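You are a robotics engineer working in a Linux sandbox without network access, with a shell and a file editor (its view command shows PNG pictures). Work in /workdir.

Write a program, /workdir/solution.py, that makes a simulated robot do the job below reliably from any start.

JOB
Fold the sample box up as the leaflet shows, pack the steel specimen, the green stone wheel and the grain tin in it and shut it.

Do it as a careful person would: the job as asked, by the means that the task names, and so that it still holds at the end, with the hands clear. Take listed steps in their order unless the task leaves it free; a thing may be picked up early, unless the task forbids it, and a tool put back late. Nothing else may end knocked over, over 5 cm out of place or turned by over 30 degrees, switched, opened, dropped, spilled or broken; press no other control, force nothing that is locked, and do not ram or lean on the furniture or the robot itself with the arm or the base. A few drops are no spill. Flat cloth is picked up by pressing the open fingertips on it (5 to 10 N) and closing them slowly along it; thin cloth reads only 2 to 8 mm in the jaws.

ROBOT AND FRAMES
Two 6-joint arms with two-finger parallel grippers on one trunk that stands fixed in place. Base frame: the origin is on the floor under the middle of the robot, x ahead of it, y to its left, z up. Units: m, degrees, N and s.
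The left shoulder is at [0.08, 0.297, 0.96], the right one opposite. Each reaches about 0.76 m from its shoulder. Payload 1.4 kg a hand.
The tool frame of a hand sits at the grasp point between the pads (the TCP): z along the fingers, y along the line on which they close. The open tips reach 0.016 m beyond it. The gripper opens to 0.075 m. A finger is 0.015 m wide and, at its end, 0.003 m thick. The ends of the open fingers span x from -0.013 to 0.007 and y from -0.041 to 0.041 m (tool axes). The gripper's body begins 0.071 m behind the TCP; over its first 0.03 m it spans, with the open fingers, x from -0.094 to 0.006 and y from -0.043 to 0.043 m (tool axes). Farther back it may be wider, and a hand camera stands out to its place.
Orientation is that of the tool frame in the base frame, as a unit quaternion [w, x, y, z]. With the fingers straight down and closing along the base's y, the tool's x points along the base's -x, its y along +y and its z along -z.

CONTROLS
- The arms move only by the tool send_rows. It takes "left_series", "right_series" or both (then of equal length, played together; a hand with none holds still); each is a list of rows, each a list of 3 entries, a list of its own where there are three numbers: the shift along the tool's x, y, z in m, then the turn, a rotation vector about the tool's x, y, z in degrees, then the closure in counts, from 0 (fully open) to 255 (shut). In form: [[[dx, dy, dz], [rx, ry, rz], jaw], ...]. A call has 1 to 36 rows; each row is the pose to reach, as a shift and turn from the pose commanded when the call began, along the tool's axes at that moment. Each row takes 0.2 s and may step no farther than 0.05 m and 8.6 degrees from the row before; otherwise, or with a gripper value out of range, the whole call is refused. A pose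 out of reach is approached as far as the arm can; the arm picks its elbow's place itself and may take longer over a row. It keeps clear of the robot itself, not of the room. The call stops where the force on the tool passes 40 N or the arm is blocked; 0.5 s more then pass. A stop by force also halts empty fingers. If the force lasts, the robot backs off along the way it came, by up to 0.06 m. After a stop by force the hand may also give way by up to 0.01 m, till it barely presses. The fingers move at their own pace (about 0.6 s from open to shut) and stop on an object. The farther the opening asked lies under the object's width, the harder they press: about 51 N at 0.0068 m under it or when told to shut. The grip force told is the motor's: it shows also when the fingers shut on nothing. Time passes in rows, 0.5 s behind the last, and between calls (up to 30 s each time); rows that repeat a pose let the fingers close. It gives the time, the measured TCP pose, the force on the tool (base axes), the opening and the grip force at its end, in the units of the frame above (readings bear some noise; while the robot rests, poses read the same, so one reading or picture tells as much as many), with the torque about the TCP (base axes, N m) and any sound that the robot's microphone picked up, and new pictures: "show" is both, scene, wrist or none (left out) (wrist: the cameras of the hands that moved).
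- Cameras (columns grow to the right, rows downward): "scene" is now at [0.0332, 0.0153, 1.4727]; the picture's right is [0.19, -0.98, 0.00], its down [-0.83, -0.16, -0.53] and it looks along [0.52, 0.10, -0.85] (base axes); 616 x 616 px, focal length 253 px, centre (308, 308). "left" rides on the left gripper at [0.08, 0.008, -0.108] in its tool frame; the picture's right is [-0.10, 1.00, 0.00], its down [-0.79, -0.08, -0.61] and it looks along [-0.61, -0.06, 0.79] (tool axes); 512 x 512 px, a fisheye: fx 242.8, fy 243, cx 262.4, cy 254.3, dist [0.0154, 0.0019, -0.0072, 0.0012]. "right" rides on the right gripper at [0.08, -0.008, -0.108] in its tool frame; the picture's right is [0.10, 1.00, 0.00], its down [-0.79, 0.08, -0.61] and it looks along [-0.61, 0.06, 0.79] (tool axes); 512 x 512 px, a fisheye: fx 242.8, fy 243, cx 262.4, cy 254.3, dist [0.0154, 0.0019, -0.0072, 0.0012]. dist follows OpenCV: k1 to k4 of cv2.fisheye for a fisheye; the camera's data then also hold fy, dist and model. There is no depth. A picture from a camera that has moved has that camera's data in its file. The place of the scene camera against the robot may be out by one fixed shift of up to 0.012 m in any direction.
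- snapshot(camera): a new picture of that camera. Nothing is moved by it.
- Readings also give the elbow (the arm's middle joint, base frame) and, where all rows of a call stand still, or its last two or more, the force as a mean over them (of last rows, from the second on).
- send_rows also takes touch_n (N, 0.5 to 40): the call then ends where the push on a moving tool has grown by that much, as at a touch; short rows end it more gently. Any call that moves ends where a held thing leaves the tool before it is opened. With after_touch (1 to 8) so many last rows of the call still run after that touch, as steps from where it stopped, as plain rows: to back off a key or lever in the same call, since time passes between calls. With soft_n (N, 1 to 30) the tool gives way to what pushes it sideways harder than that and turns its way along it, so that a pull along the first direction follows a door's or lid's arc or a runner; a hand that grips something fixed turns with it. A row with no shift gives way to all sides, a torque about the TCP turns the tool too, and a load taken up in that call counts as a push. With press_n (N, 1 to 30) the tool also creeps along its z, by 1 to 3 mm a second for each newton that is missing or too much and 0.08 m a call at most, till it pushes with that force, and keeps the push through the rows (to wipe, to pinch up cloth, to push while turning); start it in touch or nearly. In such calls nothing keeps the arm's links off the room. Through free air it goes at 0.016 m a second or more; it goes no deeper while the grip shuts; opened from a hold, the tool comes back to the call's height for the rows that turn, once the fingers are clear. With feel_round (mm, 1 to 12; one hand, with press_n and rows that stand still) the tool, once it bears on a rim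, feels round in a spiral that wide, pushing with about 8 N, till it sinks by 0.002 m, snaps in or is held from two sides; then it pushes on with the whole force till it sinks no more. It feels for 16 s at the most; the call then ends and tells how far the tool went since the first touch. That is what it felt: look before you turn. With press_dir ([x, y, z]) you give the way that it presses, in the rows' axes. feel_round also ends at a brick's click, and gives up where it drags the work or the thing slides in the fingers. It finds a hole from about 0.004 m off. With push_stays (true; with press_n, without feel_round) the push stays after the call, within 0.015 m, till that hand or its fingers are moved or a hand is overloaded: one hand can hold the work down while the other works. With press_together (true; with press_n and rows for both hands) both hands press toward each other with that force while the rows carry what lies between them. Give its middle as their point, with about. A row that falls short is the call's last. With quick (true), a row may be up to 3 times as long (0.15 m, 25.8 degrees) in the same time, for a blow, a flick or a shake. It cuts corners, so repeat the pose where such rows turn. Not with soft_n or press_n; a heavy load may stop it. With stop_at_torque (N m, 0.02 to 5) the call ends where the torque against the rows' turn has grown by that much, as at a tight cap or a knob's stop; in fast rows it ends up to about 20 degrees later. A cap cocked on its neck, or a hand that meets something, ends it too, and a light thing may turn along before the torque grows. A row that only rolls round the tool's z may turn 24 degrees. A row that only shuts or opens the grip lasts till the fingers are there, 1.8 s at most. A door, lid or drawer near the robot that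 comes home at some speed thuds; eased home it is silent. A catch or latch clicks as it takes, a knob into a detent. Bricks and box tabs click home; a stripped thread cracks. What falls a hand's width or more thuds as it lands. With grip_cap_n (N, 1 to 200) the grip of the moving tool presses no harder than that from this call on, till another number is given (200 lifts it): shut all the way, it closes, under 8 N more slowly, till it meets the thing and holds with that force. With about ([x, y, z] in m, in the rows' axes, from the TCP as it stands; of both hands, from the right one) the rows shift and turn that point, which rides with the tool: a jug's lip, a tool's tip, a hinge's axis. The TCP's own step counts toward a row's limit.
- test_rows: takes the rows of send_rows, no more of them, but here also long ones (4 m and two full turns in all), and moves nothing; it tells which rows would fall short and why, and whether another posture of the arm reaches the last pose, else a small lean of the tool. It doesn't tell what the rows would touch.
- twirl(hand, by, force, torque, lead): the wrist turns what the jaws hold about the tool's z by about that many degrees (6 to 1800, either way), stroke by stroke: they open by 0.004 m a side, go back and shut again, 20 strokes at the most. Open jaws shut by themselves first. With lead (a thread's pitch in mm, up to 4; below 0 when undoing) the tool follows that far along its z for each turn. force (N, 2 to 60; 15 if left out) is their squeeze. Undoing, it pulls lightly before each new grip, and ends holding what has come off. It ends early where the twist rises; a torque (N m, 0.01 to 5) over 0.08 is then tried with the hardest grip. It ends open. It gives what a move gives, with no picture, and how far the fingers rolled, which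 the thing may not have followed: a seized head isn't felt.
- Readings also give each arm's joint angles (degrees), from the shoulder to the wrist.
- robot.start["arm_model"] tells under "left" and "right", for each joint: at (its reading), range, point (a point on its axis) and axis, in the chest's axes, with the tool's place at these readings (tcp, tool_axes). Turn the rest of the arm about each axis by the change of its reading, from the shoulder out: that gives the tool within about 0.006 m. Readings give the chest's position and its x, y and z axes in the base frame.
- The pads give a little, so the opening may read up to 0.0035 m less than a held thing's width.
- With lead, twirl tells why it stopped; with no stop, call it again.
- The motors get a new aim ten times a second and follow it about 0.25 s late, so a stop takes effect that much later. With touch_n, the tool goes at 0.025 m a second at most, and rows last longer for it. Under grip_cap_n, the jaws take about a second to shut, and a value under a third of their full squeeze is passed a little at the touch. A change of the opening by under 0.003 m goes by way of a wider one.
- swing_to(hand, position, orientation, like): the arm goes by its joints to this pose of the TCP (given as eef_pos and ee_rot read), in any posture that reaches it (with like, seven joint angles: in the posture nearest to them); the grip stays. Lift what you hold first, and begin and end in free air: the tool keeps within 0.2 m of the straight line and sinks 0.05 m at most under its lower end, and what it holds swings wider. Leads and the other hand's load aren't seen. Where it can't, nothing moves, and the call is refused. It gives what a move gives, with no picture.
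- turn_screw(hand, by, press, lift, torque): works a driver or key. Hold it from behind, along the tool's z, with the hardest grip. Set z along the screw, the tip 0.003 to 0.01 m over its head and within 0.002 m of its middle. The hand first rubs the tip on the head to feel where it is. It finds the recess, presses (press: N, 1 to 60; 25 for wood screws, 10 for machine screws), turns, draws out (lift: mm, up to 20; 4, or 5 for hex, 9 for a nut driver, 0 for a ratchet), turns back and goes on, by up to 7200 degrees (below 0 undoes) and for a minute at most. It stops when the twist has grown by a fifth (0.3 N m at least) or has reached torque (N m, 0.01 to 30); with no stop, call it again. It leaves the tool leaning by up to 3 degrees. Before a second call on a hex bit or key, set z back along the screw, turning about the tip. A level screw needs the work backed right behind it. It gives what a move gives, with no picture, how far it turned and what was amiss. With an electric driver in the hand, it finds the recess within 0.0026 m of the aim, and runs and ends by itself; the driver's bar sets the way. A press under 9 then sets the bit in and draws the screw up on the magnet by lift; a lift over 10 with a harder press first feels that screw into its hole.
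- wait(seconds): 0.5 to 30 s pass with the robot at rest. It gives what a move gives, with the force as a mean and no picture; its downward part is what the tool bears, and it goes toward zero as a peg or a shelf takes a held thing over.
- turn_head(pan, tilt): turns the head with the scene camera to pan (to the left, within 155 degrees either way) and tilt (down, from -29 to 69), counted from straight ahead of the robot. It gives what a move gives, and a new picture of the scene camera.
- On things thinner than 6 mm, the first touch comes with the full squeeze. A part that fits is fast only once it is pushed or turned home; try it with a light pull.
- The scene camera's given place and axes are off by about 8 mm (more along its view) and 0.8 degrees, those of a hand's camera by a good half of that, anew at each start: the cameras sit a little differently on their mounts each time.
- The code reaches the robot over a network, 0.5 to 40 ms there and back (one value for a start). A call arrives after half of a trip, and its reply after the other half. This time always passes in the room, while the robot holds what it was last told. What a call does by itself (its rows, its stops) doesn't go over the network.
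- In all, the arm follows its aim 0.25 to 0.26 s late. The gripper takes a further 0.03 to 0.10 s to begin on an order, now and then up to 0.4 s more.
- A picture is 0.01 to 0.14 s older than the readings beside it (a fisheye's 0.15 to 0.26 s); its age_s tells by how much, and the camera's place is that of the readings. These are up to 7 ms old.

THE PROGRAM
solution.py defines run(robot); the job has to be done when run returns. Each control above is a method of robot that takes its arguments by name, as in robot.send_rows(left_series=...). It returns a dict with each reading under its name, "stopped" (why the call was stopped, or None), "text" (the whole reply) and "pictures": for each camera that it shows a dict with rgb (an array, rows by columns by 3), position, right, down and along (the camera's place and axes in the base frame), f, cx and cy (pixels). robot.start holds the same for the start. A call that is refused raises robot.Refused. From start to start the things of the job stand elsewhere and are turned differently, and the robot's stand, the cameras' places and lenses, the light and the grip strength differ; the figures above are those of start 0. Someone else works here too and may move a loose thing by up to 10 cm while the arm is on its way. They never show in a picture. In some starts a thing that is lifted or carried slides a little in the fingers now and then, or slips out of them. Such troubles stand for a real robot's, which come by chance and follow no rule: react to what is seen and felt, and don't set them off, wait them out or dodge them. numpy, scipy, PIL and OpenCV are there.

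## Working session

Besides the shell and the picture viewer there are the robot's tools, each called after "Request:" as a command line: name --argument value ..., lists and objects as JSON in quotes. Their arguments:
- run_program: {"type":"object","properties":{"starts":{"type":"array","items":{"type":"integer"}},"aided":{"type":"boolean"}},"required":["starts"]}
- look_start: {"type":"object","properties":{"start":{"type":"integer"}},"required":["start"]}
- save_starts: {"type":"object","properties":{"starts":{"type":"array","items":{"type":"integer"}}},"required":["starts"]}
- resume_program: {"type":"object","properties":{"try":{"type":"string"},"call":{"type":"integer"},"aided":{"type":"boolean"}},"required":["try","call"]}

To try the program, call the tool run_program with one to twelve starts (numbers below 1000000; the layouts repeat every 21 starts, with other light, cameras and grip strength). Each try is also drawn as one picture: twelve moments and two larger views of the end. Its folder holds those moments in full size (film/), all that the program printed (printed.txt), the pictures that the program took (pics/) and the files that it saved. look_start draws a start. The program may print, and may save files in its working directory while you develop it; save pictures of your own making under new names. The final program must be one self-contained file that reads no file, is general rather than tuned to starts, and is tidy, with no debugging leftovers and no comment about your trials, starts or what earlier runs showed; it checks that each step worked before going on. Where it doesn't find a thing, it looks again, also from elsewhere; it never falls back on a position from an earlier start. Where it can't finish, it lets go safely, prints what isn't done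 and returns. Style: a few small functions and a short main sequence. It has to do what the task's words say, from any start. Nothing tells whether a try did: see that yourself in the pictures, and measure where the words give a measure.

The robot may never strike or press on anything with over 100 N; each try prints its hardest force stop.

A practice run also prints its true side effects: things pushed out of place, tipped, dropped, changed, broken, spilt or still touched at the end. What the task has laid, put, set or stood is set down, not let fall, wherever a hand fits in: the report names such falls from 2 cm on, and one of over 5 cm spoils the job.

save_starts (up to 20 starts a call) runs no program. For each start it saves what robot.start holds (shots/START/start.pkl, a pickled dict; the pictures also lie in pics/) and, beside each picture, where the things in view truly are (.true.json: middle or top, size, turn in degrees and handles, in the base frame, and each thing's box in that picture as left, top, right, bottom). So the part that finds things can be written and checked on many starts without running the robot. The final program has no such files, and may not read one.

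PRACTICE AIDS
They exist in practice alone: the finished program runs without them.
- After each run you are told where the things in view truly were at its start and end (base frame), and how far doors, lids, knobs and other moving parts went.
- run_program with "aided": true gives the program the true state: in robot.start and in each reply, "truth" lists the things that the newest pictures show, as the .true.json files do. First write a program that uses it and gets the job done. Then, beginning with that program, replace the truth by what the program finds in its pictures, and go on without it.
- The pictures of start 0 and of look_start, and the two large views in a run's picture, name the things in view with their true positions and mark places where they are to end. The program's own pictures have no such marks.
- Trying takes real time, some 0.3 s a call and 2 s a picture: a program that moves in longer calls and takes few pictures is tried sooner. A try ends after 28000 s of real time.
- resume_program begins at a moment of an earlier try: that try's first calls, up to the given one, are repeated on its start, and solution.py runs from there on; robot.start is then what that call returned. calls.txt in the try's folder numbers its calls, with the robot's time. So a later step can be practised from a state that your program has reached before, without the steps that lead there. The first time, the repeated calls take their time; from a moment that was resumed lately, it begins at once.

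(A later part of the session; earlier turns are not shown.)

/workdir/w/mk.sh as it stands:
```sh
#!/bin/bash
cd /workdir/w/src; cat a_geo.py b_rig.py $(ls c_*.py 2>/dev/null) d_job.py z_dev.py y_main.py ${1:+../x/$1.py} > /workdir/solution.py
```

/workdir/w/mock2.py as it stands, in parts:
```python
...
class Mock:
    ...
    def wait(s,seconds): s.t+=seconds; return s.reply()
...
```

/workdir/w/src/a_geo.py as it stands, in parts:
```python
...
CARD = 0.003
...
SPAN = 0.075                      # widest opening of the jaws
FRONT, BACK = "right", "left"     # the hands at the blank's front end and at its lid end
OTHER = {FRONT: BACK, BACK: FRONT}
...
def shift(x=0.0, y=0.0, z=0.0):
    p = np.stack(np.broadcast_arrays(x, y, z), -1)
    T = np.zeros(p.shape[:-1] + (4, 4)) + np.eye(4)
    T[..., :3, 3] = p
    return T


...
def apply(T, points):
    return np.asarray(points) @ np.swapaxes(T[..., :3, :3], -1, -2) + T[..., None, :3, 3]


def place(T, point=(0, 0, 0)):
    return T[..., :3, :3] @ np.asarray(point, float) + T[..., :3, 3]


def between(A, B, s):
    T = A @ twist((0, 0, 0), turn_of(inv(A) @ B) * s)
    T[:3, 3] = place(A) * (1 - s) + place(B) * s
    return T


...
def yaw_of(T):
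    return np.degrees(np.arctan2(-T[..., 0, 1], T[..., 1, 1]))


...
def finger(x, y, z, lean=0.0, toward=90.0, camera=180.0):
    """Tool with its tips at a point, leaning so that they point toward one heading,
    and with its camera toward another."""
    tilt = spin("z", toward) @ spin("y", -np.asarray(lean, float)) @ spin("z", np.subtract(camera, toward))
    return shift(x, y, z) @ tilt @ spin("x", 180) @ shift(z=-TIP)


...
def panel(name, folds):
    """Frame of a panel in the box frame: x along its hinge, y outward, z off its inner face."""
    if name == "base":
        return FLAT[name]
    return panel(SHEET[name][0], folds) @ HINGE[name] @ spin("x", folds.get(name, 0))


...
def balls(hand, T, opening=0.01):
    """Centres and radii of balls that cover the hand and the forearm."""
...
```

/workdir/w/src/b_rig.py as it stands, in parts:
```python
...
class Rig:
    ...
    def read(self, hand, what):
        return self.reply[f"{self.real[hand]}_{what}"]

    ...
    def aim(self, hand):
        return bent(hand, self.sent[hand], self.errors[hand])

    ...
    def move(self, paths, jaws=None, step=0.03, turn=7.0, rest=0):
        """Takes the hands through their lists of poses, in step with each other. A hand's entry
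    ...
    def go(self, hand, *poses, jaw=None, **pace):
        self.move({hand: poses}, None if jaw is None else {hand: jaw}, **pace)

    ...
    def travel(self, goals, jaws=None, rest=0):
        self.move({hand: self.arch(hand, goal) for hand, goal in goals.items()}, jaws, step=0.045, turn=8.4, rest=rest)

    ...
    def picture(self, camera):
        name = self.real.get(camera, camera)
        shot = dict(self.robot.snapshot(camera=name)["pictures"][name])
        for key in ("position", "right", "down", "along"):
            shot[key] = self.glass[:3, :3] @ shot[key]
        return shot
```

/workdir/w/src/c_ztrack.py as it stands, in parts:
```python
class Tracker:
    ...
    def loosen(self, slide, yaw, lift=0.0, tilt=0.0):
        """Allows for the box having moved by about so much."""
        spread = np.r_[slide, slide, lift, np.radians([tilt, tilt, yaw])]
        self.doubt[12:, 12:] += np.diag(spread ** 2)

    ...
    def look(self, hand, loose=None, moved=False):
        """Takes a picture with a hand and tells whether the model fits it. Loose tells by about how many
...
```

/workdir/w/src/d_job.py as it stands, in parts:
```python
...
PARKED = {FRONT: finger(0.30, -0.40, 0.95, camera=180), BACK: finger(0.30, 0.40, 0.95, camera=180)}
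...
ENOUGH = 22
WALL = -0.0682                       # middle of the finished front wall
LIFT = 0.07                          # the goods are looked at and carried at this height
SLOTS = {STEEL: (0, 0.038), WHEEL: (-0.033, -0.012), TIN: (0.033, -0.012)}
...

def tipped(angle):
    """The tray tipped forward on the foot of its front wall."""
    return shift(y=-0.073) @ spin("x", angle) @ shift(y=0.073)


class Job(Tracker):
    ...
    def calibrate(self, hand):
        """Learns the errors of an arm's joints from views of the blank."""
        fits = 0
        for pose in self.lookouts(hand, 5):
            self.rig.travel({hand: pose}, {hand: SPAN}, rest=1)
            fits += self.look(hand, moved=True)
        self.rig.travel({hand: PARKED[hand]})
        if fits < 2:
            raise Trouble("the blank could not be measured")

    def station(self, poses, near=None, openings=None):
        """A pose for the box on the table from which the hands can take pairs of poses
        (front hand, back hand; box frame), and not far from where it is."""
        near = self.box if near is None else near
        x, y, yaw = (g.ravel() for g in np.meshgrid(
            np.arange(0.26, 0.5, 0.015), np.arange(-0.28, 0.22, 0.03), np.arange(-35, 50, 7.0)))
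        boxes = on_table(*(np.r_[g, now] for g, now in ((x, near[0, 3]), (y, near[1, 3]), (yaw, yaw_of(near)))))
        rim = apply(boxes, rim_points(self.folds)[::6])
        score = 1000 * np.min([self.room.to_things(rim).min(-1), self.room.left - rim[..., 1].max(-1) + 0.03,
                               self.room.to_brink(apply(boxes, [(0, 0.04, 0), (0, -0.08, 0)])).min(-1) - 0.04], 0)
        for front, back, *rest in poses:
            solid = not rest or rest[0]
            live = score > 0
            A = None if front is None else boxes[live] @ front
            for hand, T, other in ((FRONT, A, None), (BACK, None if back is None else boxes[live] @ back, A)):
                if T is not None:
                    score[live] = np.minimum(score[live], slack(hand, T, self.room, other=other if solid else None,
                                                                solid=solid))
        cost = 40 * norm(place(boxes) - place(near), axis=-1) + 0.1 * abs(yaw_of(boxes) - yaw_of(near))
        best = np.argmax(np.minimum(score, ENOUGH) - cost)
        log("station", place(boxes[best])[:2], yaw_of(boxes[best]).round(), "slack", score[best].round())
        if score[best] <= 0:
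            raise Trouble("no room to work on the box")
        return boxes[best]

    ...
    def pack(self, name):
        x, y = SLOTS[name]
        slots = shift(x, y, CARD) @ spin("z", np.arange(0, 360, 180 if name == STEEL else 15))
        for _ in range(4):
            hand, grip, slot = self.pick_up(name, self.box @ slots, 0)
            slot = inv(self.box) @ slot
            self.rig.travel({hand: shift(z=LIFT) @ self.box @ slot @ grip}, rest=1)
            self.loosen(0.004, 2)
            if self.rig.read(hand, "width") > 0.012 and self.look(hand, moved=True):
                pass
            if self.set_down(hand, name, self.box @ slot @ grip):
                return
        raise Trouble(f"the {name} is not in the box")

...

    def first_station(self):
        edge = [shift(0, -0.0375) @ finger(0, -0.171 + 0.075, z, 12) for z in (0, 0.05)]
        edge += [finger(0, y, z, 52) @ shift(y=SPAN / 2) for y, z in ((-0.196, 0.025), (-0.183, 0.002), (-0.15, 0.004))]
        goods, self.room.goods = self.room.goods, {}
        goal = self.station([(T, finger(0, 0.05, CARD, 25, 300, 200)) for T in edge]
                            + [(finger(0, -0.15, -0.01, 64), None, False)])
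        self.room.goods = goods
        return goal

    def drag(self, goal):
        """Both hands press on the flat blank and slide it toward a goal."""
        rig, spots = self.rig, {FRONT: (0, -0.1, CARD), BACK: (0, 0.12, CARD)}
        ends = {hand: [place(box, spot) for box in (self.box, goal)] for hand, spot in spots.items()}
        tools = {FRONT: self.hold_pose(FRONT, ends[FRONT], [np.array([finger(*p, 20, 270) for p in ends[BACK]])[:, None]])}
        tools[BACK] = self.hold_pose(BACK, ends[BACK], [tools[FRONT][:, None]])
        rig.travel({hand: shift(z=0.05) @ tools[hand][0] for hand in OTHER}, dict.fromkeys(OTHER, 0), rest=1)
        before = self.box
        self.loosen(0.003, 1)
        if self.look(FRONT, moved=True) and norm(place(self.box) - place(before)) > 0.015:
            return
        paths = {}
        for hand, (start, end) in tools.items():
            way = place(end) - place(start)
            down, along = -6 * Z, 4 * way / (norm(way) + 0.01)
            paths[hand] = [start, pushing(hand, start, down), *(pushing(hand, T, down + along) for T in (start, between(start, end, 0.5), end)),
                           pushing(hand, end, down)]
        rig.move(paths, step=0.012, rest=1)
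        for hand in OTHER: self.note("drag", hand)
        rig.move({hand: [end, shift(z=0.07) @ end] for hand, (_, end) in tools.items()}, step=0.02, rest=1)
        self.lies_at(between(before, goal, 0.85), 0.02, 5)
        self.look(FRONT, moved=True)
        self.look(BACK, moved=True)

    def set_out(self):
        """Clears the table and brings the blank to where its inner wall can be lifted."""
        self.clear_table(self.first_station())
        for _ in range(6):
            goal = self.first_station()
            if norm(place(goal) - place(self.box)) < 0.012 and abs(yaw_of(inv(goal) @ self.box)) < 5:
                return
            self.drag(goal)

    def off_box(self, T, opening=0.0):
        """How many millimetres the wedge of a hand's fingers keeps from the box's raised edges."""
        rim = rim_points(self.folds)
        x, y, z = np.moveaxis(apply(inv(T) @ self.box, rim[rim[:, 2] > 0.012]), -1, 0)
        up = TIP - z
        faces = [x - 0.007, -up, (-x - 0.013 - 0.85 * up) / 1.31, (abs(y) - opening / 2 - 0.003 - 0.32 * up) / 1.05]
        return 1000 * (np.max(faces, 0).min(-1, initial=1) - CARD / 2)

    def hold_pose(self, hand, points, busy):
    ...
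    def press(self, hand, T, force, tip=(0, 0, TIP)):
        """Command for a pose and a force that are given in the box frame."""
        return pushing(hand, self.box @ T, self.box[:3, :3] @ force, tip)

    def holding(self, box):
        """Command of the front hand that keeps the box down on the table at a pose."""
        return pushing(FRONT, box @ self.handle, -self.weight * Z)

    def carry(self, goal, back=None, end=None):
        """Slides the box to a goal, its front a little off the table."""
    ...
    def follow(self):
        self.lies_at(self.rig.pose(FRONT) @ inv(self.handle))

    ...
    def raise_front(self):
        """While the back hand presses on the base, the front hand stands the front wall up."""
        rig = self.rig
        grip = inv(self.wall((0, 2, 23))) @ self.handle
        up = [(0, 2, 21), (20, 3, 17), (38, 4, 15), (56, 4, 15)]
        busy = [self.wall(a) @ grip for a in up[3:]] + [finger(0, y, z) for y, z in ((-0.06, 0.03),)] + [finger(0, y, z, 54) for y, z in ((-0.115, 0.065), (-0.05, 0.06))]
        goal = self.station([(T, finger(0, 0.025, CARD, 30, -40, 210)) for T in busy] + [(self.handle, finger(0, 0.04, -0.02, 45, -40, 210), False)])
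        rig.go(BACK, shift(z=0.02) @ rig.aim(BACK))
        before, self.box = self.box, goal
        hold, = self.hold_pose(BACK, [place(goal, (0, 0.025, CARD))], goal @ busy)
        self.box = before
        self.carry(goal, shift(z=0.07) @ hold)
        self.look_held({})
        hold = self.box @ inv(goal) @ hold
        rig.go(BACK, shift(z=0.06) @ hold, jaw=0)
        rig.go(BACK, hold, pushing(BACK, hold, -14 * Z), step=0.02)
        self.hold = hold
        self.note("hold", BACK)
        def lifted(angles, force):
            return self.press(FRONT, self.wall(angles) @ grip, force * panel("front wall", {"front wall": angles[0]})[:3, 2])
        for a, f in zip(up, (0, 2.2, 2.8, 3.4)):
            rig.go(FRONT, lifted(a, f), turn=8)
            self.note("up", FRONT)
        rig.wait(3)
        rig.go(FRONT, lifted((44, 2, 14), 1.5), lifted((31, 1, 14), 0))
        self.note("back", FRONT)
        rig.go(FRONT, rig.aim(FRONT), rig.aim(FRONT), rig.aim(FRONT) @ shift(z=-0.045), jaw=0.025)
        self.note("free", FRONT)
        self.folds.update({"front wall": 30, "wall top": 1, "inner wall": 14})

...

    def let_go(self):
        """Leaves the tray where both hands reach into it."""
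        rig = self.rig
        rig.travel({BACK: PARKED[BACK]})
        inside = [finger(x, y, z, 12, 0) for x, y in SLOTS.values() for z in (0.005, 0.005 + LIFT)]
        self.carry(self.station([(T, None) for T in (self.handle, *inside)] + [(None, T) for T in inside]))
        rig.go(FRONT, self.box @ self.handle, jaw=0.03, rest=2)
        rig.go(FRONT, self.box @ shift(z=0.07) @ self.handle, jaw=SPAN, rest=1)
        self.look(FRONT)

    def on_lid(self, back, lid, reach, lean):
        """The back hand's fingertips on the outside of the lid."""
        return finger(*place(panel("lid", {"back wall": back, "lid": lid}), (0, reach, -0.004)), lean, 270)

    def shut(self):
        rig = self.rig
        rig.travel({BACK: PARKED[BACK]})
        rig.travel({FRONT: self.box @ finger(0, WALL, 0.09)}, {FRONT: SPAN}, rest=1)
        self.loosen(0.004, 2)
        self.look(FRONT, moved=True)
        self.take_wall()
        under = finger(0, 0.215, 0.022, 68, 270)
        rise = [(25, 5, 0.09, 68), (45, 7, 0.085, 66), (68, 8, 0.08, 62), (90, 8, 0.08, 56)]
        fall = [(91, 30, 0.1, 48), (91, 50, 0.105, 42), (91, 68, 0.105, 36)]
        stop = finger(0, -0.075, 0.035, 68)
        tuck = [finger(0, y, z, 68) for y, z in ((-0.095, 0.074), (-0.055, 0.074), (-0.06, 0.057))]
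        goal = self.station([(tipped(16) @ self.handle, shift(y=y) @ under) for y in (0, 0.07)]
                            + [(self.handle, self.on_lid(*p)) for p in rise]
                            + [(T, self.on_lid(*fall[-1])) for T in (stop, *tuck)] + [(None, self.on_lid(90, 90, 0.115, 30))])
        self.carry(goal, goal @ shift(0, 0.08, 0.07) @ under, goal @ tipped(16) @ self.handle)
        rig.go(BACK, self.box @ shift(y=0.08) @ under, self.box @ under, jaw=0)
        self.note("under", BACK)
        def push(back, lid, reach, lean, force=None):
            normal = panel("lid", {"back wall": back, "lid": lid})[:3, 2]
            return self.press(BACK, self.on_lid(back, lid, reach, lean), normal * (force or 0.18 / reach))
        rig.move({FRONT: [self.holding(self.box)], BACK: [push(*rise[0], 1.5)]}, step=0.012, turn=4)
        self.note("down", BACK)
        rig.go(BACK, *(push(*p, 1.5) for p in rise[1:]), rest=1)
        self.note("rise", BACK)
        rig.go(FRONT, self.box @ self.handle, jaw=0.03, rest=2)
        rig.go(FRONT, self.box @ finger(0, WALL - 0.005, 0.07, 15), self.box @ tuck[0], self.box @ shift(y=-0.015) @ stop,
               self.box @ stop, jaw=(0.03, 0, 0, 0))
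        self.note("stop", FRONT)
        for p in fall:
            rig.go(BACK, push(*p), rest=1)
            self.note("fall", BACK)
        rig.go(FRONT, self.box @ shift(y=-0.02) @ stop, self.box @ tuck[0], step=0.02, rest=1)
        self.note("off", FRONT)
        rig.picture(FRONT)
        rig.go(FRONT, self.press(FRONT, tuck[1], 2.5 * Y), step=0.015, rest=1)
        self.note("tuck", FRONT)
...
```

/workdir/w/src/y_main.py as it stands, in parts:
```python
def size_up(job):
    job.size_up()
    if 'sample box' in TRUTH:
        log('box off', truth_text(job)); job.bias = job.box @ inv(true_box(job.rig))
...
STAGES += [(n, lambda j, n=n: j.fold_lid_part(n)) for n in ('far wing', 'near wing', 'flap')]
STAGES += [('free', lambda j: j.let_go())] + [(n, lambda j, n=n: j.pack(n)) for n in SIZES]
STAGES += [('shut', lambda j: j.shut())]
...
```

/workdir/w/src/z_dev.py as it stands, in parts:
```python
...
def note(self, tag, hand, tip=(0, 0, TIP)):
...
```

```bash
cd /workdir/w; cp src/d_job.py /tmp/d_job_before63.py; python3 - <<'E'
import re
p='src/d_job.py'; s=open(p).read()
def rep(a,b):
    global s
    assert s.count(a)==1,(s.count(a),a)
    s=s.replace(a,b)
rep('''    def station(self, poses, near=None, openings=None):''','''    def station(self, poses, near=None, effort=0):''')
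rep('''        best = np.argmax(np.minimum(score, ENOUGH) - cost)
''','''        cost[:-1] += effort
        best = np.argmax(np.minimum(score, ENOUGH) - cost)
''')
rep('''    def first_station(self):''','''    def first_station(self, effort=0):''')
rep('''[(finger(0, -0.15, -0.01, 64), None, False)])''','''[(finger(0, -0.15, -0.01, 64), None, False)], effort=effort)''')
rep('''        for _ in range(6):
            goal = self.first_station()
            if norm(place(goal) - place(self.box)) < 0.012 and abs(yaw_of(inv(goal) @ self.box)) < 5:
                return
''','''        for attempt in range(6):
            goal = self.first_station(4 + attempt)
            if norm(place(goal) - place(self.box)) < 0.005 and abs(yaw_of(inv(goal) @ self.box)) < 1:
                return
''')
rep('between(before, goal, 0.85)','between(before, goal, 0.75)')
rep('''            if self.rig.read(hand, "width") > 0.012 and self.look(hand, moved=True):
                pass
''','''            self.look(hand, moved=True)
''')
rep('''+ [(self.handle, finger(0, 0.04, -0.02, 45, -40, 210), False)])''','''+ [(self.handle, finger(0, 0.04, -0.02, 45, -40, 210), False)]
                            + [(finger(0, -0.06, 0.07, 50), finger(0, 0.07, z, 28, 270, 90)) for z in (0.04, 0.075)]
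                            + [(finger(0, WALL, z), None) for z in (0.005, 0.07)])''')
rep('''        return 1000 * (np.max(faces, 0).min(-1, initial=1) - CARD / 2)
''','''        gap = np.max(faces, 0).min(-1, initial=1) - CARD / 2
        if self.folds["back wall"] > 20:
            x, y, z = np.moveaxis(apply(inv(self.box @ panel("lid", self.folds)), balls(FRONT, T)[0][..., :15, :]), -1, 0)
            lid = np.max([abs(x) - 0.08, y - 0.135, z - 0.04], 0) - balls(FRONT, T)[1][:15]
            gap = np.minimum(gap, lid.min(-1))
        return 1000 * gap
''')
i=s.index('    def let_go(self):')
s=s[:i]+'''    def on_lid(self, back, lid, reach, lean):
        """The back hand's fingertips on the outside of the lid."""
        return finger(*place(panel("lid", {"back wall": back, "lid": lid}), (0, reach, -0.004)), lean, 270)

    def push_lid(self, back, lid, reach, lean, force):
        normal = panel("lid", {"back wall": back, "lid": lid})[:3, 2]
        return self.press(BACK, self.on_lid(back, lid, reach, lean), normal * force)

    def raise_back(self):
        """Creases the back wall upright, and leaves the tray at a place where it can be packed and shut."""
        rig, under = self.rig, finger(0, 0.215, 0.022, 68, 270)
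        inside = [finger(x, y, z, 12, 0) for x, y in SLOTS.values() for z in (0.005, 0.005 + LIFT)]
        goal = self.station([(tipped(16) @ self.handle, shift(y=y) @ under) for y in (0, 0.07)]
                            + [(self.handle, self.on_lid(*p)) for p in RISE]
                            + [(T, self.on_lid(*FALL[-1])) for T in TUCK] + [(None, self.on_lid(*HOME))]
                            + [(T, None) for T in inside] + [(None, T) for T in inside])
        self.carry(goal, goal @ shift(0, 0.08, 0.07) @ under, goal @ tipped(16) @ self.handle)
        rig.go(BACK, self.box @ shift(y=0.08) @ under, self.box @ under, jaw=0)
        self.note("under", BACK)
        rig.move({FRONT: [self.holding(self.box)], BACK: [self.push_lid(*RISE[0], 1.5)]}, step=0.012, turn=4)
        self.note("down", BACK)
        rig.go(BACK, *(self.push_lid(*p, 1.5) for p in RISE[1:]), rest=1)
        self.note("rise", BACK)
        rig.wait(3)
        rig.go(BACK, *(self.push_lid(*p, 0) for p in RISE[:0:-1]), self.box @ shift(y=0.08) @ self.on_lid(*RISE[1]))
        self.note("left", BACK)
        self.follow()
        self.folds.update({"back wall": 45, "lid": 2})
        rig.go(FRONT, self.box @ self.handle, jaw=0.03, rest=2)
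        rig.go(FRONT, self.box @ shift(z=0.07) @ self.handle, jaw=SPAN, rest=1)
        rig.travel({BACK: shift(z=0.12) @ rig.aim(BACK)})
        rig.travel({BACK: PARKED[BACK]})
        self.look(FRONT, {"back wall": 8, "lid": 4})

    def shut(self):
        rig = self.rig
        rig.travel({BACK: PARKED[BACK]})
        rig.travel({FRONT: self.box @ finger(0, WALL - 0.03, 0.1, 20)}, {FRONT: SPAN}, rest=1)
        self.loosen(0.004, 2)
        self.look(FRONT, {"back wall": 4, "lid": 2}, moved=True)
        behind = self.box @ shift(y=0.07) @ self.on_lid(*RISE[1])
        rig.travel({FRONT: self.box @ TUCK[0], BACK: shift(z=0.12) @ behind}, dict.fromkeys(OTHER, 0))
        rig.go(BACK, behind, *(self.push_lid(*p, 1.5) for p in RISE[1:]), rest=1)
        self.note("rise", BACK)
        for p in FALL:
            rig.go(BACK, self.push_lid(*p, 1.7), rest=1)
            self.note("fall", BACK)
        rig.picture(FRONT)
        rig.go(FRONT, self.press(FRONT, TUCK[1], 2.5 * Y), step=0.015, rest=1)
        self.note("tuck", FRONT)
        rig.move({FRONT: [self.press(FRONT, TUCK[2], 2.5 * Y)], BACK: [self.push_lid(91, 79, 0.105, 34, 3)]}, step=0.008, rest=1)
        self.note("in", FRONT)
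        rig.go(FRONT, self.box @ shift(y=-0.04) @ TUCK[2])
        self.note("off", FRONT)
        rig.go(BACK, self.push_lid(*HOME, 6), step=0.012, rest=2)
        self.note("home", BACK)
        rig.wait(4)
        rig.go(BACK, self.push_lid(*HOME, 0.1), self.box @ shift(z=0.06) @ self.on_lid(*HOME), step=0.012)
        self.note("left", BACK)
        rig.wait(10)
        self.note("later", BACK)
'''
rep('''

def tipped(angle):''','''# The back hand on the lid: angles of the back wall and the lid, how far out, and its lean
RISE = [(25, 5, 0.09, 68), (45, 7, 0.085, 66), (68, 8, 0.08, 62), (90, 8, 0.08, 56)]
FALL = [(91, 30, 0.1, 48), (91, 50, 0.105, 42), (91, 68, 0.105, 36)]
HOME = (90, 90, 0.115, 30)
TUCK = [finger(0, y, z, 68) for y, z in ((-0.1, 0.074), (-0.055, 0.074), (-0.06, 0.057))]


def tipped(angle):''')
open(p,'w').write(s)
p='src/y_main.py'; s=open(p).read()
rep("('free', lambda j: j.let_go())","('back', lambda j: j.raise_back())")
open(p,'w').write(s)
E
./mk.sh; cat mock2.py | head -80; time python3 mock2.py 8 2>&1 | tail -5; grep -n "station\|transfer\|TROUBLE\|Trace\|Error" out.txt | tail -32
```

```text
"""offline dry run: perfect arms"""
import sys,pickle,runpy,os,numpy as np
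sys.path.insert(0,'/workdir/w')
from truth import truth
os.chdir('/tmp'); S=runpy.run_path('/workdir/solution.py'); globals().update({k:S[k] for k in 'twist Rotation slack Room norm place inv turn_of joints'.split()})
class Mock:
    real=False
    class Refused(Exception): pass
    def __init__(s,n):
        s.start=pickle.load(open(f'/workdir/shots/{n}/start.pkl','rb')); s.start['truth']=list(truth(n).values())
        q=lambda h:s.start[h+'_ee_rot']
        s.T={h:twist(s.start[h+'_eef_pos'],Rotation.from_quat(q(h)[1:]+q(h)[:1]).as_rotvec()) for h in ('left','right')}; s.w={h:0.075 for h in s.T}; s.t=0; s.n=0
    def reply(s):
        r=dict(s.start); r['t']=s.t; s.n+=1
        for h in s.T:
            q=Rotation.from_matrix(s.T[h][:3,:3]).as_quat(); r[h+'_eef_pos']=list(s.T[h][:3,3]); r[h+'_ee_rot']=[q[3],*q[:3]]; r[h+'_width']=max(s.w[h],s.least)
        return r
    def send_rows(s,left_series=None,right_series=None,**k):
        R={h:x for h,x in (('left',left_series),('right',right_series)) if x}; T0=dict(s.T); P={h:[] for h in s.T}
        n=len(next(iter(R.values()))); assert n<=36
        for i in range(n):
            for h in R:
                p,rv,j=R[h][i]; T=T0[h]@twist(p,np.radians(rv)); D=inv(s.T[h])@T; assert norm(place(D))<=0.05 and np.degrees(norm(turn_of(D)))<=8.6
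                s.T[h]=T; s.w[h]=0.075*(1-j/255)
            for h in P: P[h].append(s.T[h])
        s.t+=0.2*n+0.5
        for h in R:
            T=np.array(P[h]); m=slack(h,T,None,s.w[h],solid=False); o=slack(h,T,None,s.w[h],other=np.array(P['left' if h=='right' else 'right']),solid=False)
            if m.min()<6: S['log']('  MOCK call',s.n+1,h,'slack',m.min().round(),'row',m.argmin(),'of',n,joints(h,T[m.argmin()])[0].round(),place(T[m.argmin()]))
            elif o.min()<6: S['log']('  MOCK call',s.n+1,h,'other',o.min().round(),'row',o.argmin(),'of',n)
        return s.reply()
    def wait(s,seconds): s.t+=seconds; return s.reply()
    def turn_head(s,pan,tilt): return s.reply()
    def snapshot(s,camera): return s.reply()
m=Mock(int(sys.argv[1])); G=S['run'].__globals__; TR=G['TRUTH']; np.set_printoptions(precision=2)
def fg(view,name,around,reach):
    j=JOB[0]; t=TR.get(name,dict(centre=[0.55,-0.25,0.75],yaw=30)); g=j.rig.glass
    return (PARK.get(name) if name in PARK else g@G['on_table'](*t['centre'][:2],t['yaw'])@g),0.9
JOB=[];PARK={}; init=G['Job'].__init__
def ini(s,rig): init(s,rig); JOB.append(s)
G['Job'].__init__=ini; G['find_good']=fg
sd=G['Job'].set_down
def sdn(s,hand,name,tool):
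    r=sd(s,hand,name,tool); PARK[name]=G['on_table'](*place(tool,(0,0,0.016))[:2],0); return True
G['Job'].set_down=sdn
pu=G['Job'].pick_up
def pun(s,*a):
    Mock.least=0.02; r=pu(s,*a); Mock.least=0.008; return r
G['Job'].pick_up=pun; Mock.least=0.008
S['run'](m)
for l in open('/tmp/out.txt'):
    if len(sys.argv)>2 or ' t=' not in l: print(l.rstrip()[:200])
print('mock time',round(m.t),'calls',m.n)
transfer grain tin left lean 36 0 slack 22.0 19.0 to [ 0.42 -0.06  0.74]
good grain 0.90 at (0.362 0.573) off (0 0)
==== shut (call 257)
==== end2 (call 273)
mock time 472 calls 274
real	0m10.888s
user	0m9.955s
sys	0m0.756s
grep: out.txt: No such file or directory
```

```bash
cd /workdir/w; grep -v " t=" /tmp/out.txt | grep -n "station\|transfer\|TROUBLE\|MOCK\|====" | cut -c1-150 | tail -52
```

```text
1:==== size (call 0)
11:==== set out (call 27)
12:station [0.34 0.14] 14.0 slack 25.0
14:transfer steel specimen right lean 0 0 slack 20.0 21.0 to [ 0.51 -0.33  0.74]
17:transfer green stone wheel right lean 0 0 slack 22.0 19.0 to [ 0.42 -0.39  0.74]
20:station [0.33 0.13] 17.0 slack 21.0
21:==== handle (call 47)
23:==== far side (call 67)
24:station [0.32 0.11] 28.0 slack 25.0
25:station [0.38 0.11] 28.0 slack 24.0
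26:==== near side (call 78)
27:station [0.43 0.05] 21.0 slack 28.0
28:station [0.38 0.05] 28.0 slack 24.0
29:==== near back ear (call 89)
30:station [0.38 0.05] -7.0 slack 27.0
31:==== far back ear (call 101)
32:station [0.37 0.05] -7.0 slack 23.0
33:==== set (call 113)
34:==== near front ear (call 114)
35:station [0.38 0.05] -7.0 slack 19.0
36:==== far front ear (call 126)
37:station [0.31 0.08] -0.0 slack 19.0
38:==== end (call 138)
39:station [0.35 0.05] -7.0 slack 23.0
41:  MOCK call 140 right slack 4.0 row 1 of 10 [  7.  44.  61. -52.  58.  38.] [ 0.29 -0.12  0.77]
42:==== roll (call 150)
43:==== seat (call 171)
44:==== far wing (call 180)
45:station [0.35 0.02] 28.0 slack 24.0
46:station [ 0.46 -0.1 ] 28.0 slack 22.0
47:==== near wing (call 191)
48:station [ 0.46 -0.1 ] 21.0 slack 27.0
49:station [ 0.44 -0.1 ] 21.0 slack 24.0
50:==== flap (call 202)
51:station [ 0.44 -0.1 ] 21.0 slack 26.0
52:station [ 0.44 -0.07] -21.0 slack 22.0
53:==== back (call 213)
54:station [ 0.4  -0.04] -0.0 slack 20.0
55:==== steel specimen (call 224)
56:transfer steel specimen right lean 24 90 slack 21.0 18.0 to [ 0.39 -0.01  0.74]
58:==== green stone wheel (call 235)
59:transfer green stone wheel right lean 0 0 slack 22.0 14.0 to [ 0.36 -0.06  0.74]
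61:==== grain tin (call 246)
62:transfer grain tin left lean 36 0 slack 22.0 19.0 to [ 0.42 -0.06  0.74]
64:==== shut (call 257)
65:==== end2 (call 273)
```

Request:
run_program --starts '[18,9,4,15]' --aided true

```text
start 18: the program ran to its end; ended at 532 s after 300 calls; force stops 0; side effects: sample box lid is still touched; picture: runs/063_start18/film.png
truly, at the start (base frame, m): sample box middle [0.359, 0.009, 0.741], turned 5.0 degrees; steel specimen middle [0.538, -0.221, 0.75], turned 108.0 degrees; sample box inside top [0.359, 0.011, 0.743], turned 5.0 degrees; green stone wheel middle [0.395, -0.275, 0.749], turned 56.0 degrees; grain tin middle [0.439, 0.456, 0.749], turned 141.0 degrees; sample box inner wall middle [0.372, -0.14, 0.741], turned to 0.0 degrees (shut 90.0, open 0.0); sample box lid middle [0.344, 0.195, 0.741], turned to 0.0 degrees (shut 90.0, open 0.0); sample box wall top middle [0.37, -0.113, 0.741], turned to -0.0 degrees (shut 90.0, open 0.0); sample box back wall middle [0.352, 0.105, 0.741], turned to -0.0 degrees (shut 90.0, open 0.0); sample box front wall middle [0.367, -0.086, 0.741], turned to -0.0 degrees (shut 90.0, open 0.0); sample box right lid wing middle [0.439, 0.206, 0.741], turned to 0.0 degrees (shut 90.0, open 0.0); sample box right back ear middle [0.457, 0.113, 0.741], turned to 0.0 degrees (shut 90.0, open 0.0); sample box left lid wing middle [0.249, 0.19, 0.741], turned to 0.0 degrees (shut 90.0, open 0.0); sample box lid flap middle [0.337, 0.281, 0.741], turned to 0.0 degrees (shut 90.0, open 0.0); sample box left front ear middle [0.262, -0.096, 0.741], turned to -0.0 degrees (shut 90.0, open 0.0); sample box left back ear middle [0.246, 0.096, 0.741], turned to 0.0 degrees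 (shut 90.0, open 0.0)
truly, at the end (base frame, m): sample box middle [0.393, -0.138, 0.741], turned 13.0 degrees; steel specimen middle [0.381, -0.122, 0.753], turned -165.0 degrees; green stone wheel middle [0.36, -0.164, 0.768], turned -162.0 degrees; grain tin middle [0.431, -0.145, 0.752], turned 121.0 degrees; sample box inner wall middle [0.411, -0.214, 0.79], turned to 64.6 degrees (shut 90.0, open 0.0); sample box wall top middle [0.416, -0.237, 0.781], turned to 52.4 degrees (shut 90.0, open 0.0); sample box lid middle [0.388, -0.118, 0.828], turned to 58.1 degrees (shut 90.0, open 0.0); sample box front wall middle [0.412, -0.223, 0.76], turned to 48.9 degrees (shut 90.0, open 0.0); sample box lid flap middle [0.404, -0.187, 0.855], turned to 71.1 degrees (shut 90.0, open 0.0); sample box left front ear middle [0.356, -0.219, 0.767], turned to 84.1 degrees (shut 90.0, open 0.0); sample box right front ear middle [0.461, -0.195, 0.767], turned to 84.1 degrees (shut 90.0, open 0.0); sample box left lid wing middle [0.315, -0.148, 0.815], turned to 85.6 degrees (shut 90.0, open 0.0); sample box right lid wing middle [0.467, -0.113, 0.815], turned to 86.5 degrees (shut 90.0, open 0.0); sample box back wall middle [0.376, -0.067, 0.766], turned to 86.7 degrees (shut 90.0, open 0.0); sample box left side middle [0.312, -0.156, 0.766], turned to 86.5 degrees (shut 90.0, open 0.0); sample box left back ear middle [0.323, -0.083, 0.767], turned to 89.2 degrees (shut 90.0, open 0.0)
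truly, parts that move: sample box inner wall turns from 90 (shut) to 0 (open) degrees: 0 at the start, 0 to 111.1 on the way, 64.6 at the end; sample box lid turns from 90 (shut) to 0 (open) degrees: 0 at the start, -6.7 to 71.9 on the way, 58.1 at the end; sample box wall top turns from 90 (shut) to 0 (open) degrees: -0 at the start, -0 to 98.3 on the way, 52.4 at the end; sample box back wall turns from 90 (shut) to 0 (open) degrees: -0 at the start, -6.1 to 91 on the way, 86.7 at the end; sample box front wall turns from 90 (shut) to 0 (open) degrees: -0 at the start, -0.5 to 92.2 on the way, 48.9 at the end; sample box right lid wing turns from 90 (shut) to 0 (open) degrees: 0 at the start, 0 to 152.5 on the way, 86.5 at the end; sample box right back ear turns from 90 (shut) to 0 (open) degrees: 0 at the start, -32.2 to 143.2 on the way, 83.3 at the end; sample box left lid wing turns from 90 (shut) to 0 (open) degrees: 0 at the start, 0 to 150.9 on the way, 85.6 at the end

start 9: the program ran to its end; ended at 576 s after 341 calls; force stops 0; side effects: none; picture: runs/063_start9/film.png
truly, at the start (base frame, m): sample box middle [0.512, 0.226, 0.741], turned 142.0 degrees; steel specimen middle [0.598, -0.126, 0.75], turned 11.0 degrees; sample box inside top [0.511, 0.225, 0.743], turned 142.0 degrees; green stone wheel middle [0.457, -0.194, 0.749], turned 179.0 degrees; grain tin middle [0.432, 0.492, 0.749], turned 151.0 degrees; sample box right back ear middle [0.37, 0.216, 0.741], turned to 0.0 degrees (shut 90.0, open 0.0); sample box right lid wing middle [0.321, 0.135, 0.741], turned to 0.0 degrees (shut 90.0, open 0.0); sample box lid flap middle [0.345, 0.012, 0.741], turned to 0.0 degrees (shut 90.0, open 0.0); sample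 box right side middle [0.428, 0.291, 0.741], turned to 0.0 degrees (shut 90.0, open 0.0); sample box back wall middle [0.453, 0.151, 0.741], turned to -0.0 degrees (shut 90.0, open 0.0); sample box lid middle [0.397, 0.079, 0.741], turned to 0.0 degrees (shut 90.0, open 0.0); sample box right front ear middle [0.488, 0.368, 0.741], turned to -0.0 degrees (shut 90.0, open 0.0); sample box left lid wing middle [0.471, 0.019, 0.741], turned to 0.0 degrees (shut 90.0, open 0.0); sample box left back ear middle [0.537, 0.086, 0.741], turned to 0.0 degrees (shut 90.0, open 0.0); sample box front wall middle [0.571, 0.302, 0.741], turned to -0.0 degrees (shut 90.0, open 0.0); sample box left side middle [0.595, 0.161, 0.741], turned to -0.0 degrees (shut 90.0, open 0.0)
truly, at the end (base frame, m): sample box middle [0.382, 0.061, 0.741], turned 167.0 degrees; steel specimen middle [0.37, 0.019, 0.753], turned -14.0 degrees; sample box inside top [0.381, 0.06, 0.743], turned 167.0 degrees; green stone wheel middle [0.662, -0.221, 0.749], turned 171.0 degrees; grain tin middle [0.432, 0.492, 0.749], turned 151.0 degrees; sample box left lid wing middle [0.422, -0.107, 0.826], turned to 89.2 degrees (shut 90.0, open 0.0); sample box left back ear middle [0.421, -0.021, 0.767], turned to 82.6 degrees (shut 90.0, open 0.0); sample box lid flap middle [0.335, -0.141, 0.867], turned to 81.7 degrees (shut 90.0, open 0.0); sample box lid middle [0.345, -0.098, 0.81], turned to -0.1 degrees (shut 90.0, open 0.0); sample box wall top middle [0.404, 0.158, 0.783], turned to 52.3 degrees (shut 90.0, open 0.0); sample box left side middle [0.463, 0.043, 0.766], turned to 86.8 degrees (shut 90.0, open 0.0); sample box right front ear middle [0.345, 0.142, 0.767], turned to 85.1 degrees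 (shut 90.0, open 0.0); sample box inner wall middle [0.399, 0.135, 0.791], turned to 64.1 degrees (shut 90.0, open 0.0); sample box front wall middle [0.401, 0.145, 0.761], turned to 53.2 degrees (shut 90.0, open 0.0); sample box back wall middle [0.362, -0.027, 0.756], turned to 36.7 degrees (shut 90.0, open 0.0); box leaflet middle [0.799, 0.109, 0.873], turned -96.0 degrees
truly, parts that move: sample box right back ear turns from 90 (shut) to 0 (open) degrees: 0 at the start, -28.5 to 141.5 on the way, 82.2 at the end; sample box right lid wing turns from 90 (shut) to 0 (open) degrees: 0 at the start, 0 to 149.9 on the way, 85.5 at the end; sample box lid flap turns from 90 (shut) to 0 (open) degrees: 0 at the start, 0 to 149.2 on the way, 81.7 at the end; sample box right side turns from 90 (shut) to 0 (open) degrees: 0 at the start, 0 to 148.5 on the way, 86.8 at the end; sample box back wall turns from 90 (shut) to 0 (open) degrees: -0 at the start, -4.4 to 37 on the way, 36.7 at the end; sample box lid turns from 90 (shut) to 0 (open) degrees: 0 at the start, -5.1 to 12.1 on the way, -0.1 at the end; sample box right front ear turns from 90 (shut) to 0 (open) degrees: -0 at the start, -28 to 142.5 on the way, 85.1 at the end; sample box left lid wing turns from 90 (shut) to 0 (open) degrees: 0 at the start, 0 to 152.9 on the way, 89.2 at the end

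start 4: the program ran to its end; ended at 201 s after 119 calls; force stops 0; side effects: sample box inner is still touched; picture: runs/063_start4/film.png
truly, at the start (base frame, m): sample box middle [0.518, 0.155, 0.741], turned 28.0 degrees; steel specimen middle [0.378, -0.121, 0.75], turned -155.0 degrees; sample box inside top [0.517, 0.156, 0.743], turned 28.0 degrees; green stone wheel middle [0.422, -0.208, 0.749], turned -78.0 degrees; grain tin middle [0.428, 0.502, 0.749], turned -67.0 degrees; sample box left lid wing middle [0.346, 0.278, 0.741], turned to 0.0 degrees (shut 90.0, open 0.0); sample box left back ear middle [0.38, 0.19, 0.741], turned to 0.0 degrees (shut 90.0, open 0.0); sample box left front ear middle [0.469, 0.019, 0.741], turned to -0.0 degrees (shut 90.0, open 0.0); sample box left side middle [0.424, 0.106, 0.741], turned to -0.0 degrees (shut 90.0, open 0.0); sample box lid middle [0.431, 0.32, 0.741], turned to -0.0 degrees (shut 90.0, open 0.0); sample box lid flap middle [0.392, 0.396, 0.741], turned to 0.0 degrees (shut 90.0, open 0.0); sample box back wall middle [0.473, 0.239, 0.741], turned to -0.0 degrees (shut 90.0, open 0.0); sample box right lid wing middle [0.514, 0.366, 0.741], turned to 0.0 degrees (shut 90.0, open 0.0); sample box front wall middle [0.562, 0.07, 0.741], turned to -0.0 degrees (shut 90.0, open 0.0); sample box right back ear middle [0.567, 0.288, 0.741], turned to 0.0 degrees (shut 90.0, open 0.0); sample box wall top middle [0.575, 0.045, 0.741], turned to -0.0 degrees (shut 90.0, open 0.0)
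truly, at the end (base frame, m): sample box middle [0.462, 0.115, 0.742], turned 5.0 degrees; steel specimen middle [0.389, -0.381, 0.75], turned -180.0 degrees; sample box inside top [0.462, 0.117, 0.743], turned 5.0 degrees; green stone wheel middle [0.506, -0.319, 0.749], turned -49.0 degrees; grain tin middle [0.428, 0.502, 0.749], turned -67.0 degrees; sample box inner wall middle [0.475, -0.03, 0.756], turned to 25.8 degrees (shut 90.0, open 0.0); sample box wall top middle [0.473, -0.008, 0.742], turned to 8.9 degrees (shut 90.0, open 0.0); sample box front wall middle [0.47, 0.02, 0.741], turned to 0.1 degrees (shut 90.0, open 0.0); sample box right front ear middle [0.576, 0.027, 0.742], turned to 0.2 degrees (shut 90.0, open 0.0); sample box left front ear middle [0.366, 0.008, 0.742], turned to 0.1 degrees (shut 90.0, open 0.0); sample box right side middle [0.567, 0.124, 0.742], turned to 0.1 degrees (shut 90.0, open 0.0); sample box back wall middle [0.453, 0.21, 0.742], turned to -0.1 degrees (shut 90.0, open 0.0); sample box right back ear middle [0.558, 0.219, 0.742], turned to 0.1 degrees (shut 90.0, open 0.0); sample box left side middle [0.357, 0.105, 0.742], turned to 0.2 degrees (shut 90.0, open 0.0); sample box left back ear middle [0.348, 0.2, 0.742], turned to 0.1 degrees (shut 90.0, open 0.0); sample box lid middle [0.445, 0.3, 0.742], turned to -0.1 degrees (shut 90.0, open 0.0)
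truly, parts that move: sample box left lid wing turns from 90 (shut) to 0 (open) degrees: 0 at the start, 0 to 0.1 on the way, 0.1 at the end; sample box left back ear turns from 90 (shut) to 0 (open) degrees: 0 at the start, 0 to 0.1 on the way, 0.1 at the end; sample box left front ear turns from 90 (shut) to 0 (open) degrees: -0 at the start, -0 to 0.1 on the way, 0.1 at the end; sample box left side turns from 90 (shut) to 0 (open) degrees: -0 at the start, -0 to 0.2 on the way, 0.2 at the end; sample box lid turns from 90 (shut) to 0 (open) degrees: -0 at the start, -0.1 to 0.1 on the way, -0.1 at the end; sample box lid flap turns from 90 (shut) to 0 (open) degrees: 0 at the start, 0 to 0 on the way, 0 at the end; sample box back wall turns from 90 (shut) to 0 (open) degrees: -0 at the start, -0.1 to 0.1 on the way, -0.1 at the end; sample box right lid wing turns from 90 (shut) to 0 (open) degrees: 0 at the start, 0 to 0.1 on the way, 0.1 at the end

start 15: the program ran to its end; ended at 579 s after 330 calls; force stops 0; side effects: none; picture: runs/063_start15/film.png
truly, at the start (base frame, m): sample box middle [0.311, -0.112, 0.741], turned 27.0 degrees; steel specimen middle [0.331, -0.358, 0.75], turned -171.0 degrees; sample box inside top [0.311, -0.111, 0.743], turned 27.0 degrees; green stone wheel middle [0.443, -0.287, 0.749], turned -59.0 degrees; grain tin middle [0.479, 0.284, 0.749], turned 106.0 degrees; sample box back wall middle [0.268, -0.027, 0.741], turned to -0.0 degrees (shut 90.0, open 0.0); sample box lid middle [0.226, 0.053, 0.741], turned to -0.0 degrees (shut 90.0, open 0.0); sample box right back ear middle [0.362, 0.02, 0.741], turned to 0.0 degrees (shut 90.0, open 0.0); sample box right lid wing middle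 [0.31, 0.099, 0.741], turned to 0.0 degrees (shut 90.0, open 0.0); sample box left back ear middle [0.174, -0.076, 0.741], turned to 0.0 degrees (shut 90.0, open 0.0); sample box left lid wing middle [0.14, 0.013, 0.741], turned to 0.0 degrees (shut 90.0, open 0.0); sample box lid flap middle [0.187, 0.13, 0.741], turned to 0.0 degrees (shut 90.0, open 0.0); sample box right side middle [0.405, -0.064, 0.741], turned to -0.0 degrees (shut 90.0, open 0.0); sample box left front ear middle [0.262, -0.247, 0.741], turned to -0.0 degrees (shut 90.0, open 0.0); sample box left side middle [0.217, -0.161, 0.741], turned to 0.0 degrees (shut 90.0, open 0.0); sample box wall top middle [0.368, -0.222, 0.741], turned to -0.0 degrees (shut 90.0, open 0.0)
truly, at the end (base frame, m): sample box middle [0.336, -0.086, 0.741], turned -1.0 degrees; steel specimen middle [0.33, -0.049, 0.753], turned -5.0 degrees; sample box inside top [0.336, -0.084, 0.743], turned -1.0 degrees; green stone wheel middle [0.304, -0.096, 0.752], turned 8.0 degrees; grain tin middle [0.617, 0.45, 0.749], turned 82.0 degrees; sample box wall top middle [0.336, -0.155, 0.79], turned to 78.4 degrees (shut 90.0, open 0.0); sample box front wall middle [0.336, -0.158, 0.766], turned to 89.5 degrees (shut 90.0, open 0.0); sample box inner wall middle [0.336, -0.151, 0.767], turned to 100.6 degrees (shut 90.0, open 0.0); sample box left side middle [0.254, -0.085, 0.766], turned to 88.7 degrees (shut 90.0, open 0.0); sample box right side middle [0.418, -0.087, 0.766], turned to 88.7 degrees (shut 90.0, open 0.0); sample box lid flap middle [0.339, 0.108, 0.876], turned to 82.9 degrees (shut 90.0, open 0.0); sample box right lid wing middle [0.416, 0.062, 0.827], turned to 86.8 degrees (shut 90.0, open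 0.0); sample box left back ear middle [0.282, -0.014, 0.766], turned to 82.6 degrees (shut 90.0, open 0.0)
truly, parts that move: sample box back wall turns from 90 (shut) to 0 (open) degrees: -0 at the start, -7.1 to 29 on the way, 29 at the end; sample box lid turns from 90 (shut) to 0 (open) degrees: -0 at the start, -7 to 39.7 on the way, 16.9 at the end; sample box right back ear turns from 90 (shut) to 0 (open) degrees: 0 at the start, -27.8 to 142.5 on the way, 82.9 at the end; sample box right lid wing turns from 90 (shut) to 0 (open) degrees: 0 at the start, 0 to 152.3 on the way, 86.8 at the end; sample box left back ear turns from 90 (shut) to 0 (open) degrees: 0 at the start, -27.7 to 141.9 on the way, 82.6 at the end; sample box left lid wing turns from 90 (shut) to 0 (open) degrees: 0 at the start, 0 to 150 on the way, 85.1 at the end; sample box lid flap turns from 90 (shut) to 0 (open) degrees: 0 at the start, 0 to 150.7 on the way, 82.9 at the end; sample box right side turns from 90 (shut) to 0 (open) degrees: -0 at the start, -0 to 148.5 on the way, 88.7 at the end
```

```bash
cd /workdir/runs; for d in $(ls -d * | tail -4); do echo "## $d"; grep "====" $d/out.txt | tail -1; tail -7 $d/out.txt | cut -c1-220; done
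```

```text
## 063_start15
==== grain tin (call 294)
grip   t=570 l (234 543 7.9) F(-0.9 -0.6 0.8) w=0.0 g=37 box(2 -3) y-1 z0 t0 
lift   t=572 l (235 542 74.2) F(2.2 1.4 0.0) w=0.0 g=36 box(2 -3) y-1 z0 t0 
transfer grain tin left lean 36 0 slack 22.0 21.0 to [ 0.381 -0.091  0.743]
good grain 0.99 at (0.601 0.467) off (-7 12)
grip   t=578 l (254 547 15.0) F(0.2 0.3 -0.5) w=0.0 g=36 box(2 -3) y-1 z0 t0 
lift   t=579 l (249 546 75.2) F(-0.1 0.1 -0.2) w=0.0 g=36 box(2 -3) y-1 z0 t0 
TROUBLE the grain tin could not be picked up ['line 921, in pack', 'line 878, in pick_up']
## 063_start18
==== end2 (call 299)
tuck   t=509 r (0 -53 70.7) F(-0.3 -1.4 -2.0) w=0.0 g=39 box(7 -33) y0 z0 t0 flap=101 
in     t=511 r (0 -57 52.8) F(1.5 -2.0 0.4) w=0.0 g=39 box(7 -33) y0 z0 t0 lid=59 flap=105 
off    t=512 r (2 -99 57.3) F(0.1 0.3 -0.2) w=0.0 g=39 box(7 -33) y0 z0 t0 lid=67 flap=81 
home   t=513 l (0 -35 67.5) F(-0.1 5.6 11.7) w=0.0 g=35 box(7 -33) y0 z0 t0 T=52 lid=72 flap=68 
left   t=520 l (3 -39 103.7) F(0.5 1.2 -0.5) w=0.0 g=36 box(6 -34) y0 z0 t0 B=87 lid=58 flap=71 
later  t=531 l (2 -40 103.9) F(-0.1 0.9 0.2) w=0.0 g=35 box(6 -34) y0 z0 t0 
==== end2 (call 299)
## 063_start4
==== far side (call 117)
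pinch  t=196 r (11 -138 8.8) F(1.1 1.4 5.1) w=2.2 g=57 box(3 1) y0 z0 t0 
free   t=197 r (11 -138 8.9) F(0.1 1.0 4.8) w=2.2 g=57 box(3 1) y0 z1 t0 
==== far side (call 117)
station [0.41 0.05] 28.0 slack 9.0
station [0.41 0.05] 21.0 slack 26.0
    row 11 (row 11: joint 4 at its end (1 is at the shoulder); short by 0.004 m and 3.0 degree ['left hand out of reach, approached as far as the arm can: row 11 (row 11: joint 4 at its end (1 is at the shoulder); short 
TROUBLE row 11 (row 11: joint 4 at its end (1 is at the shoulder); short by 0.004 m and 3.0 degrees) ['line 1154, in fold_side', 'line 1130, in raise_panel', 'line 329, in travel', 'line 283, in move', 'line 313, in send
## 063_start9
==== green stone wheel (call 302)
grip   t=567 l (322 219 11.3) F(0.1 0.8 0.0) w=0.0 g=40 box(8 -3) y-1 z0 t0 
lift   t=568 l (319 221 75.2) F(0.2 0.7 -0.9) w=0.0 g=40 box(8 -3) y-1 z0 t0 
transfer green stone wheel left lean 36 0 slack 22.0 5.0 to [ 0.34  -0.085  0.743]
good green 0.71 at (0.636 0.218) off (-25 -2)
grip   t=575 l (323 220 13.3) F(-0.5 -0.7 0.3) w=0.0 g=40 box(8 -3) y-1 z0 t0 
lift   t=576 l (319 222 74.0) F(-3.4 0.3 -0.9) w=0.0 g=40 box(8 -3) y-1 z0 t0 
TROUBLE the green stone wheel could not be picked up ['line 921, in pack', 'line 878, in pick_up']
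```

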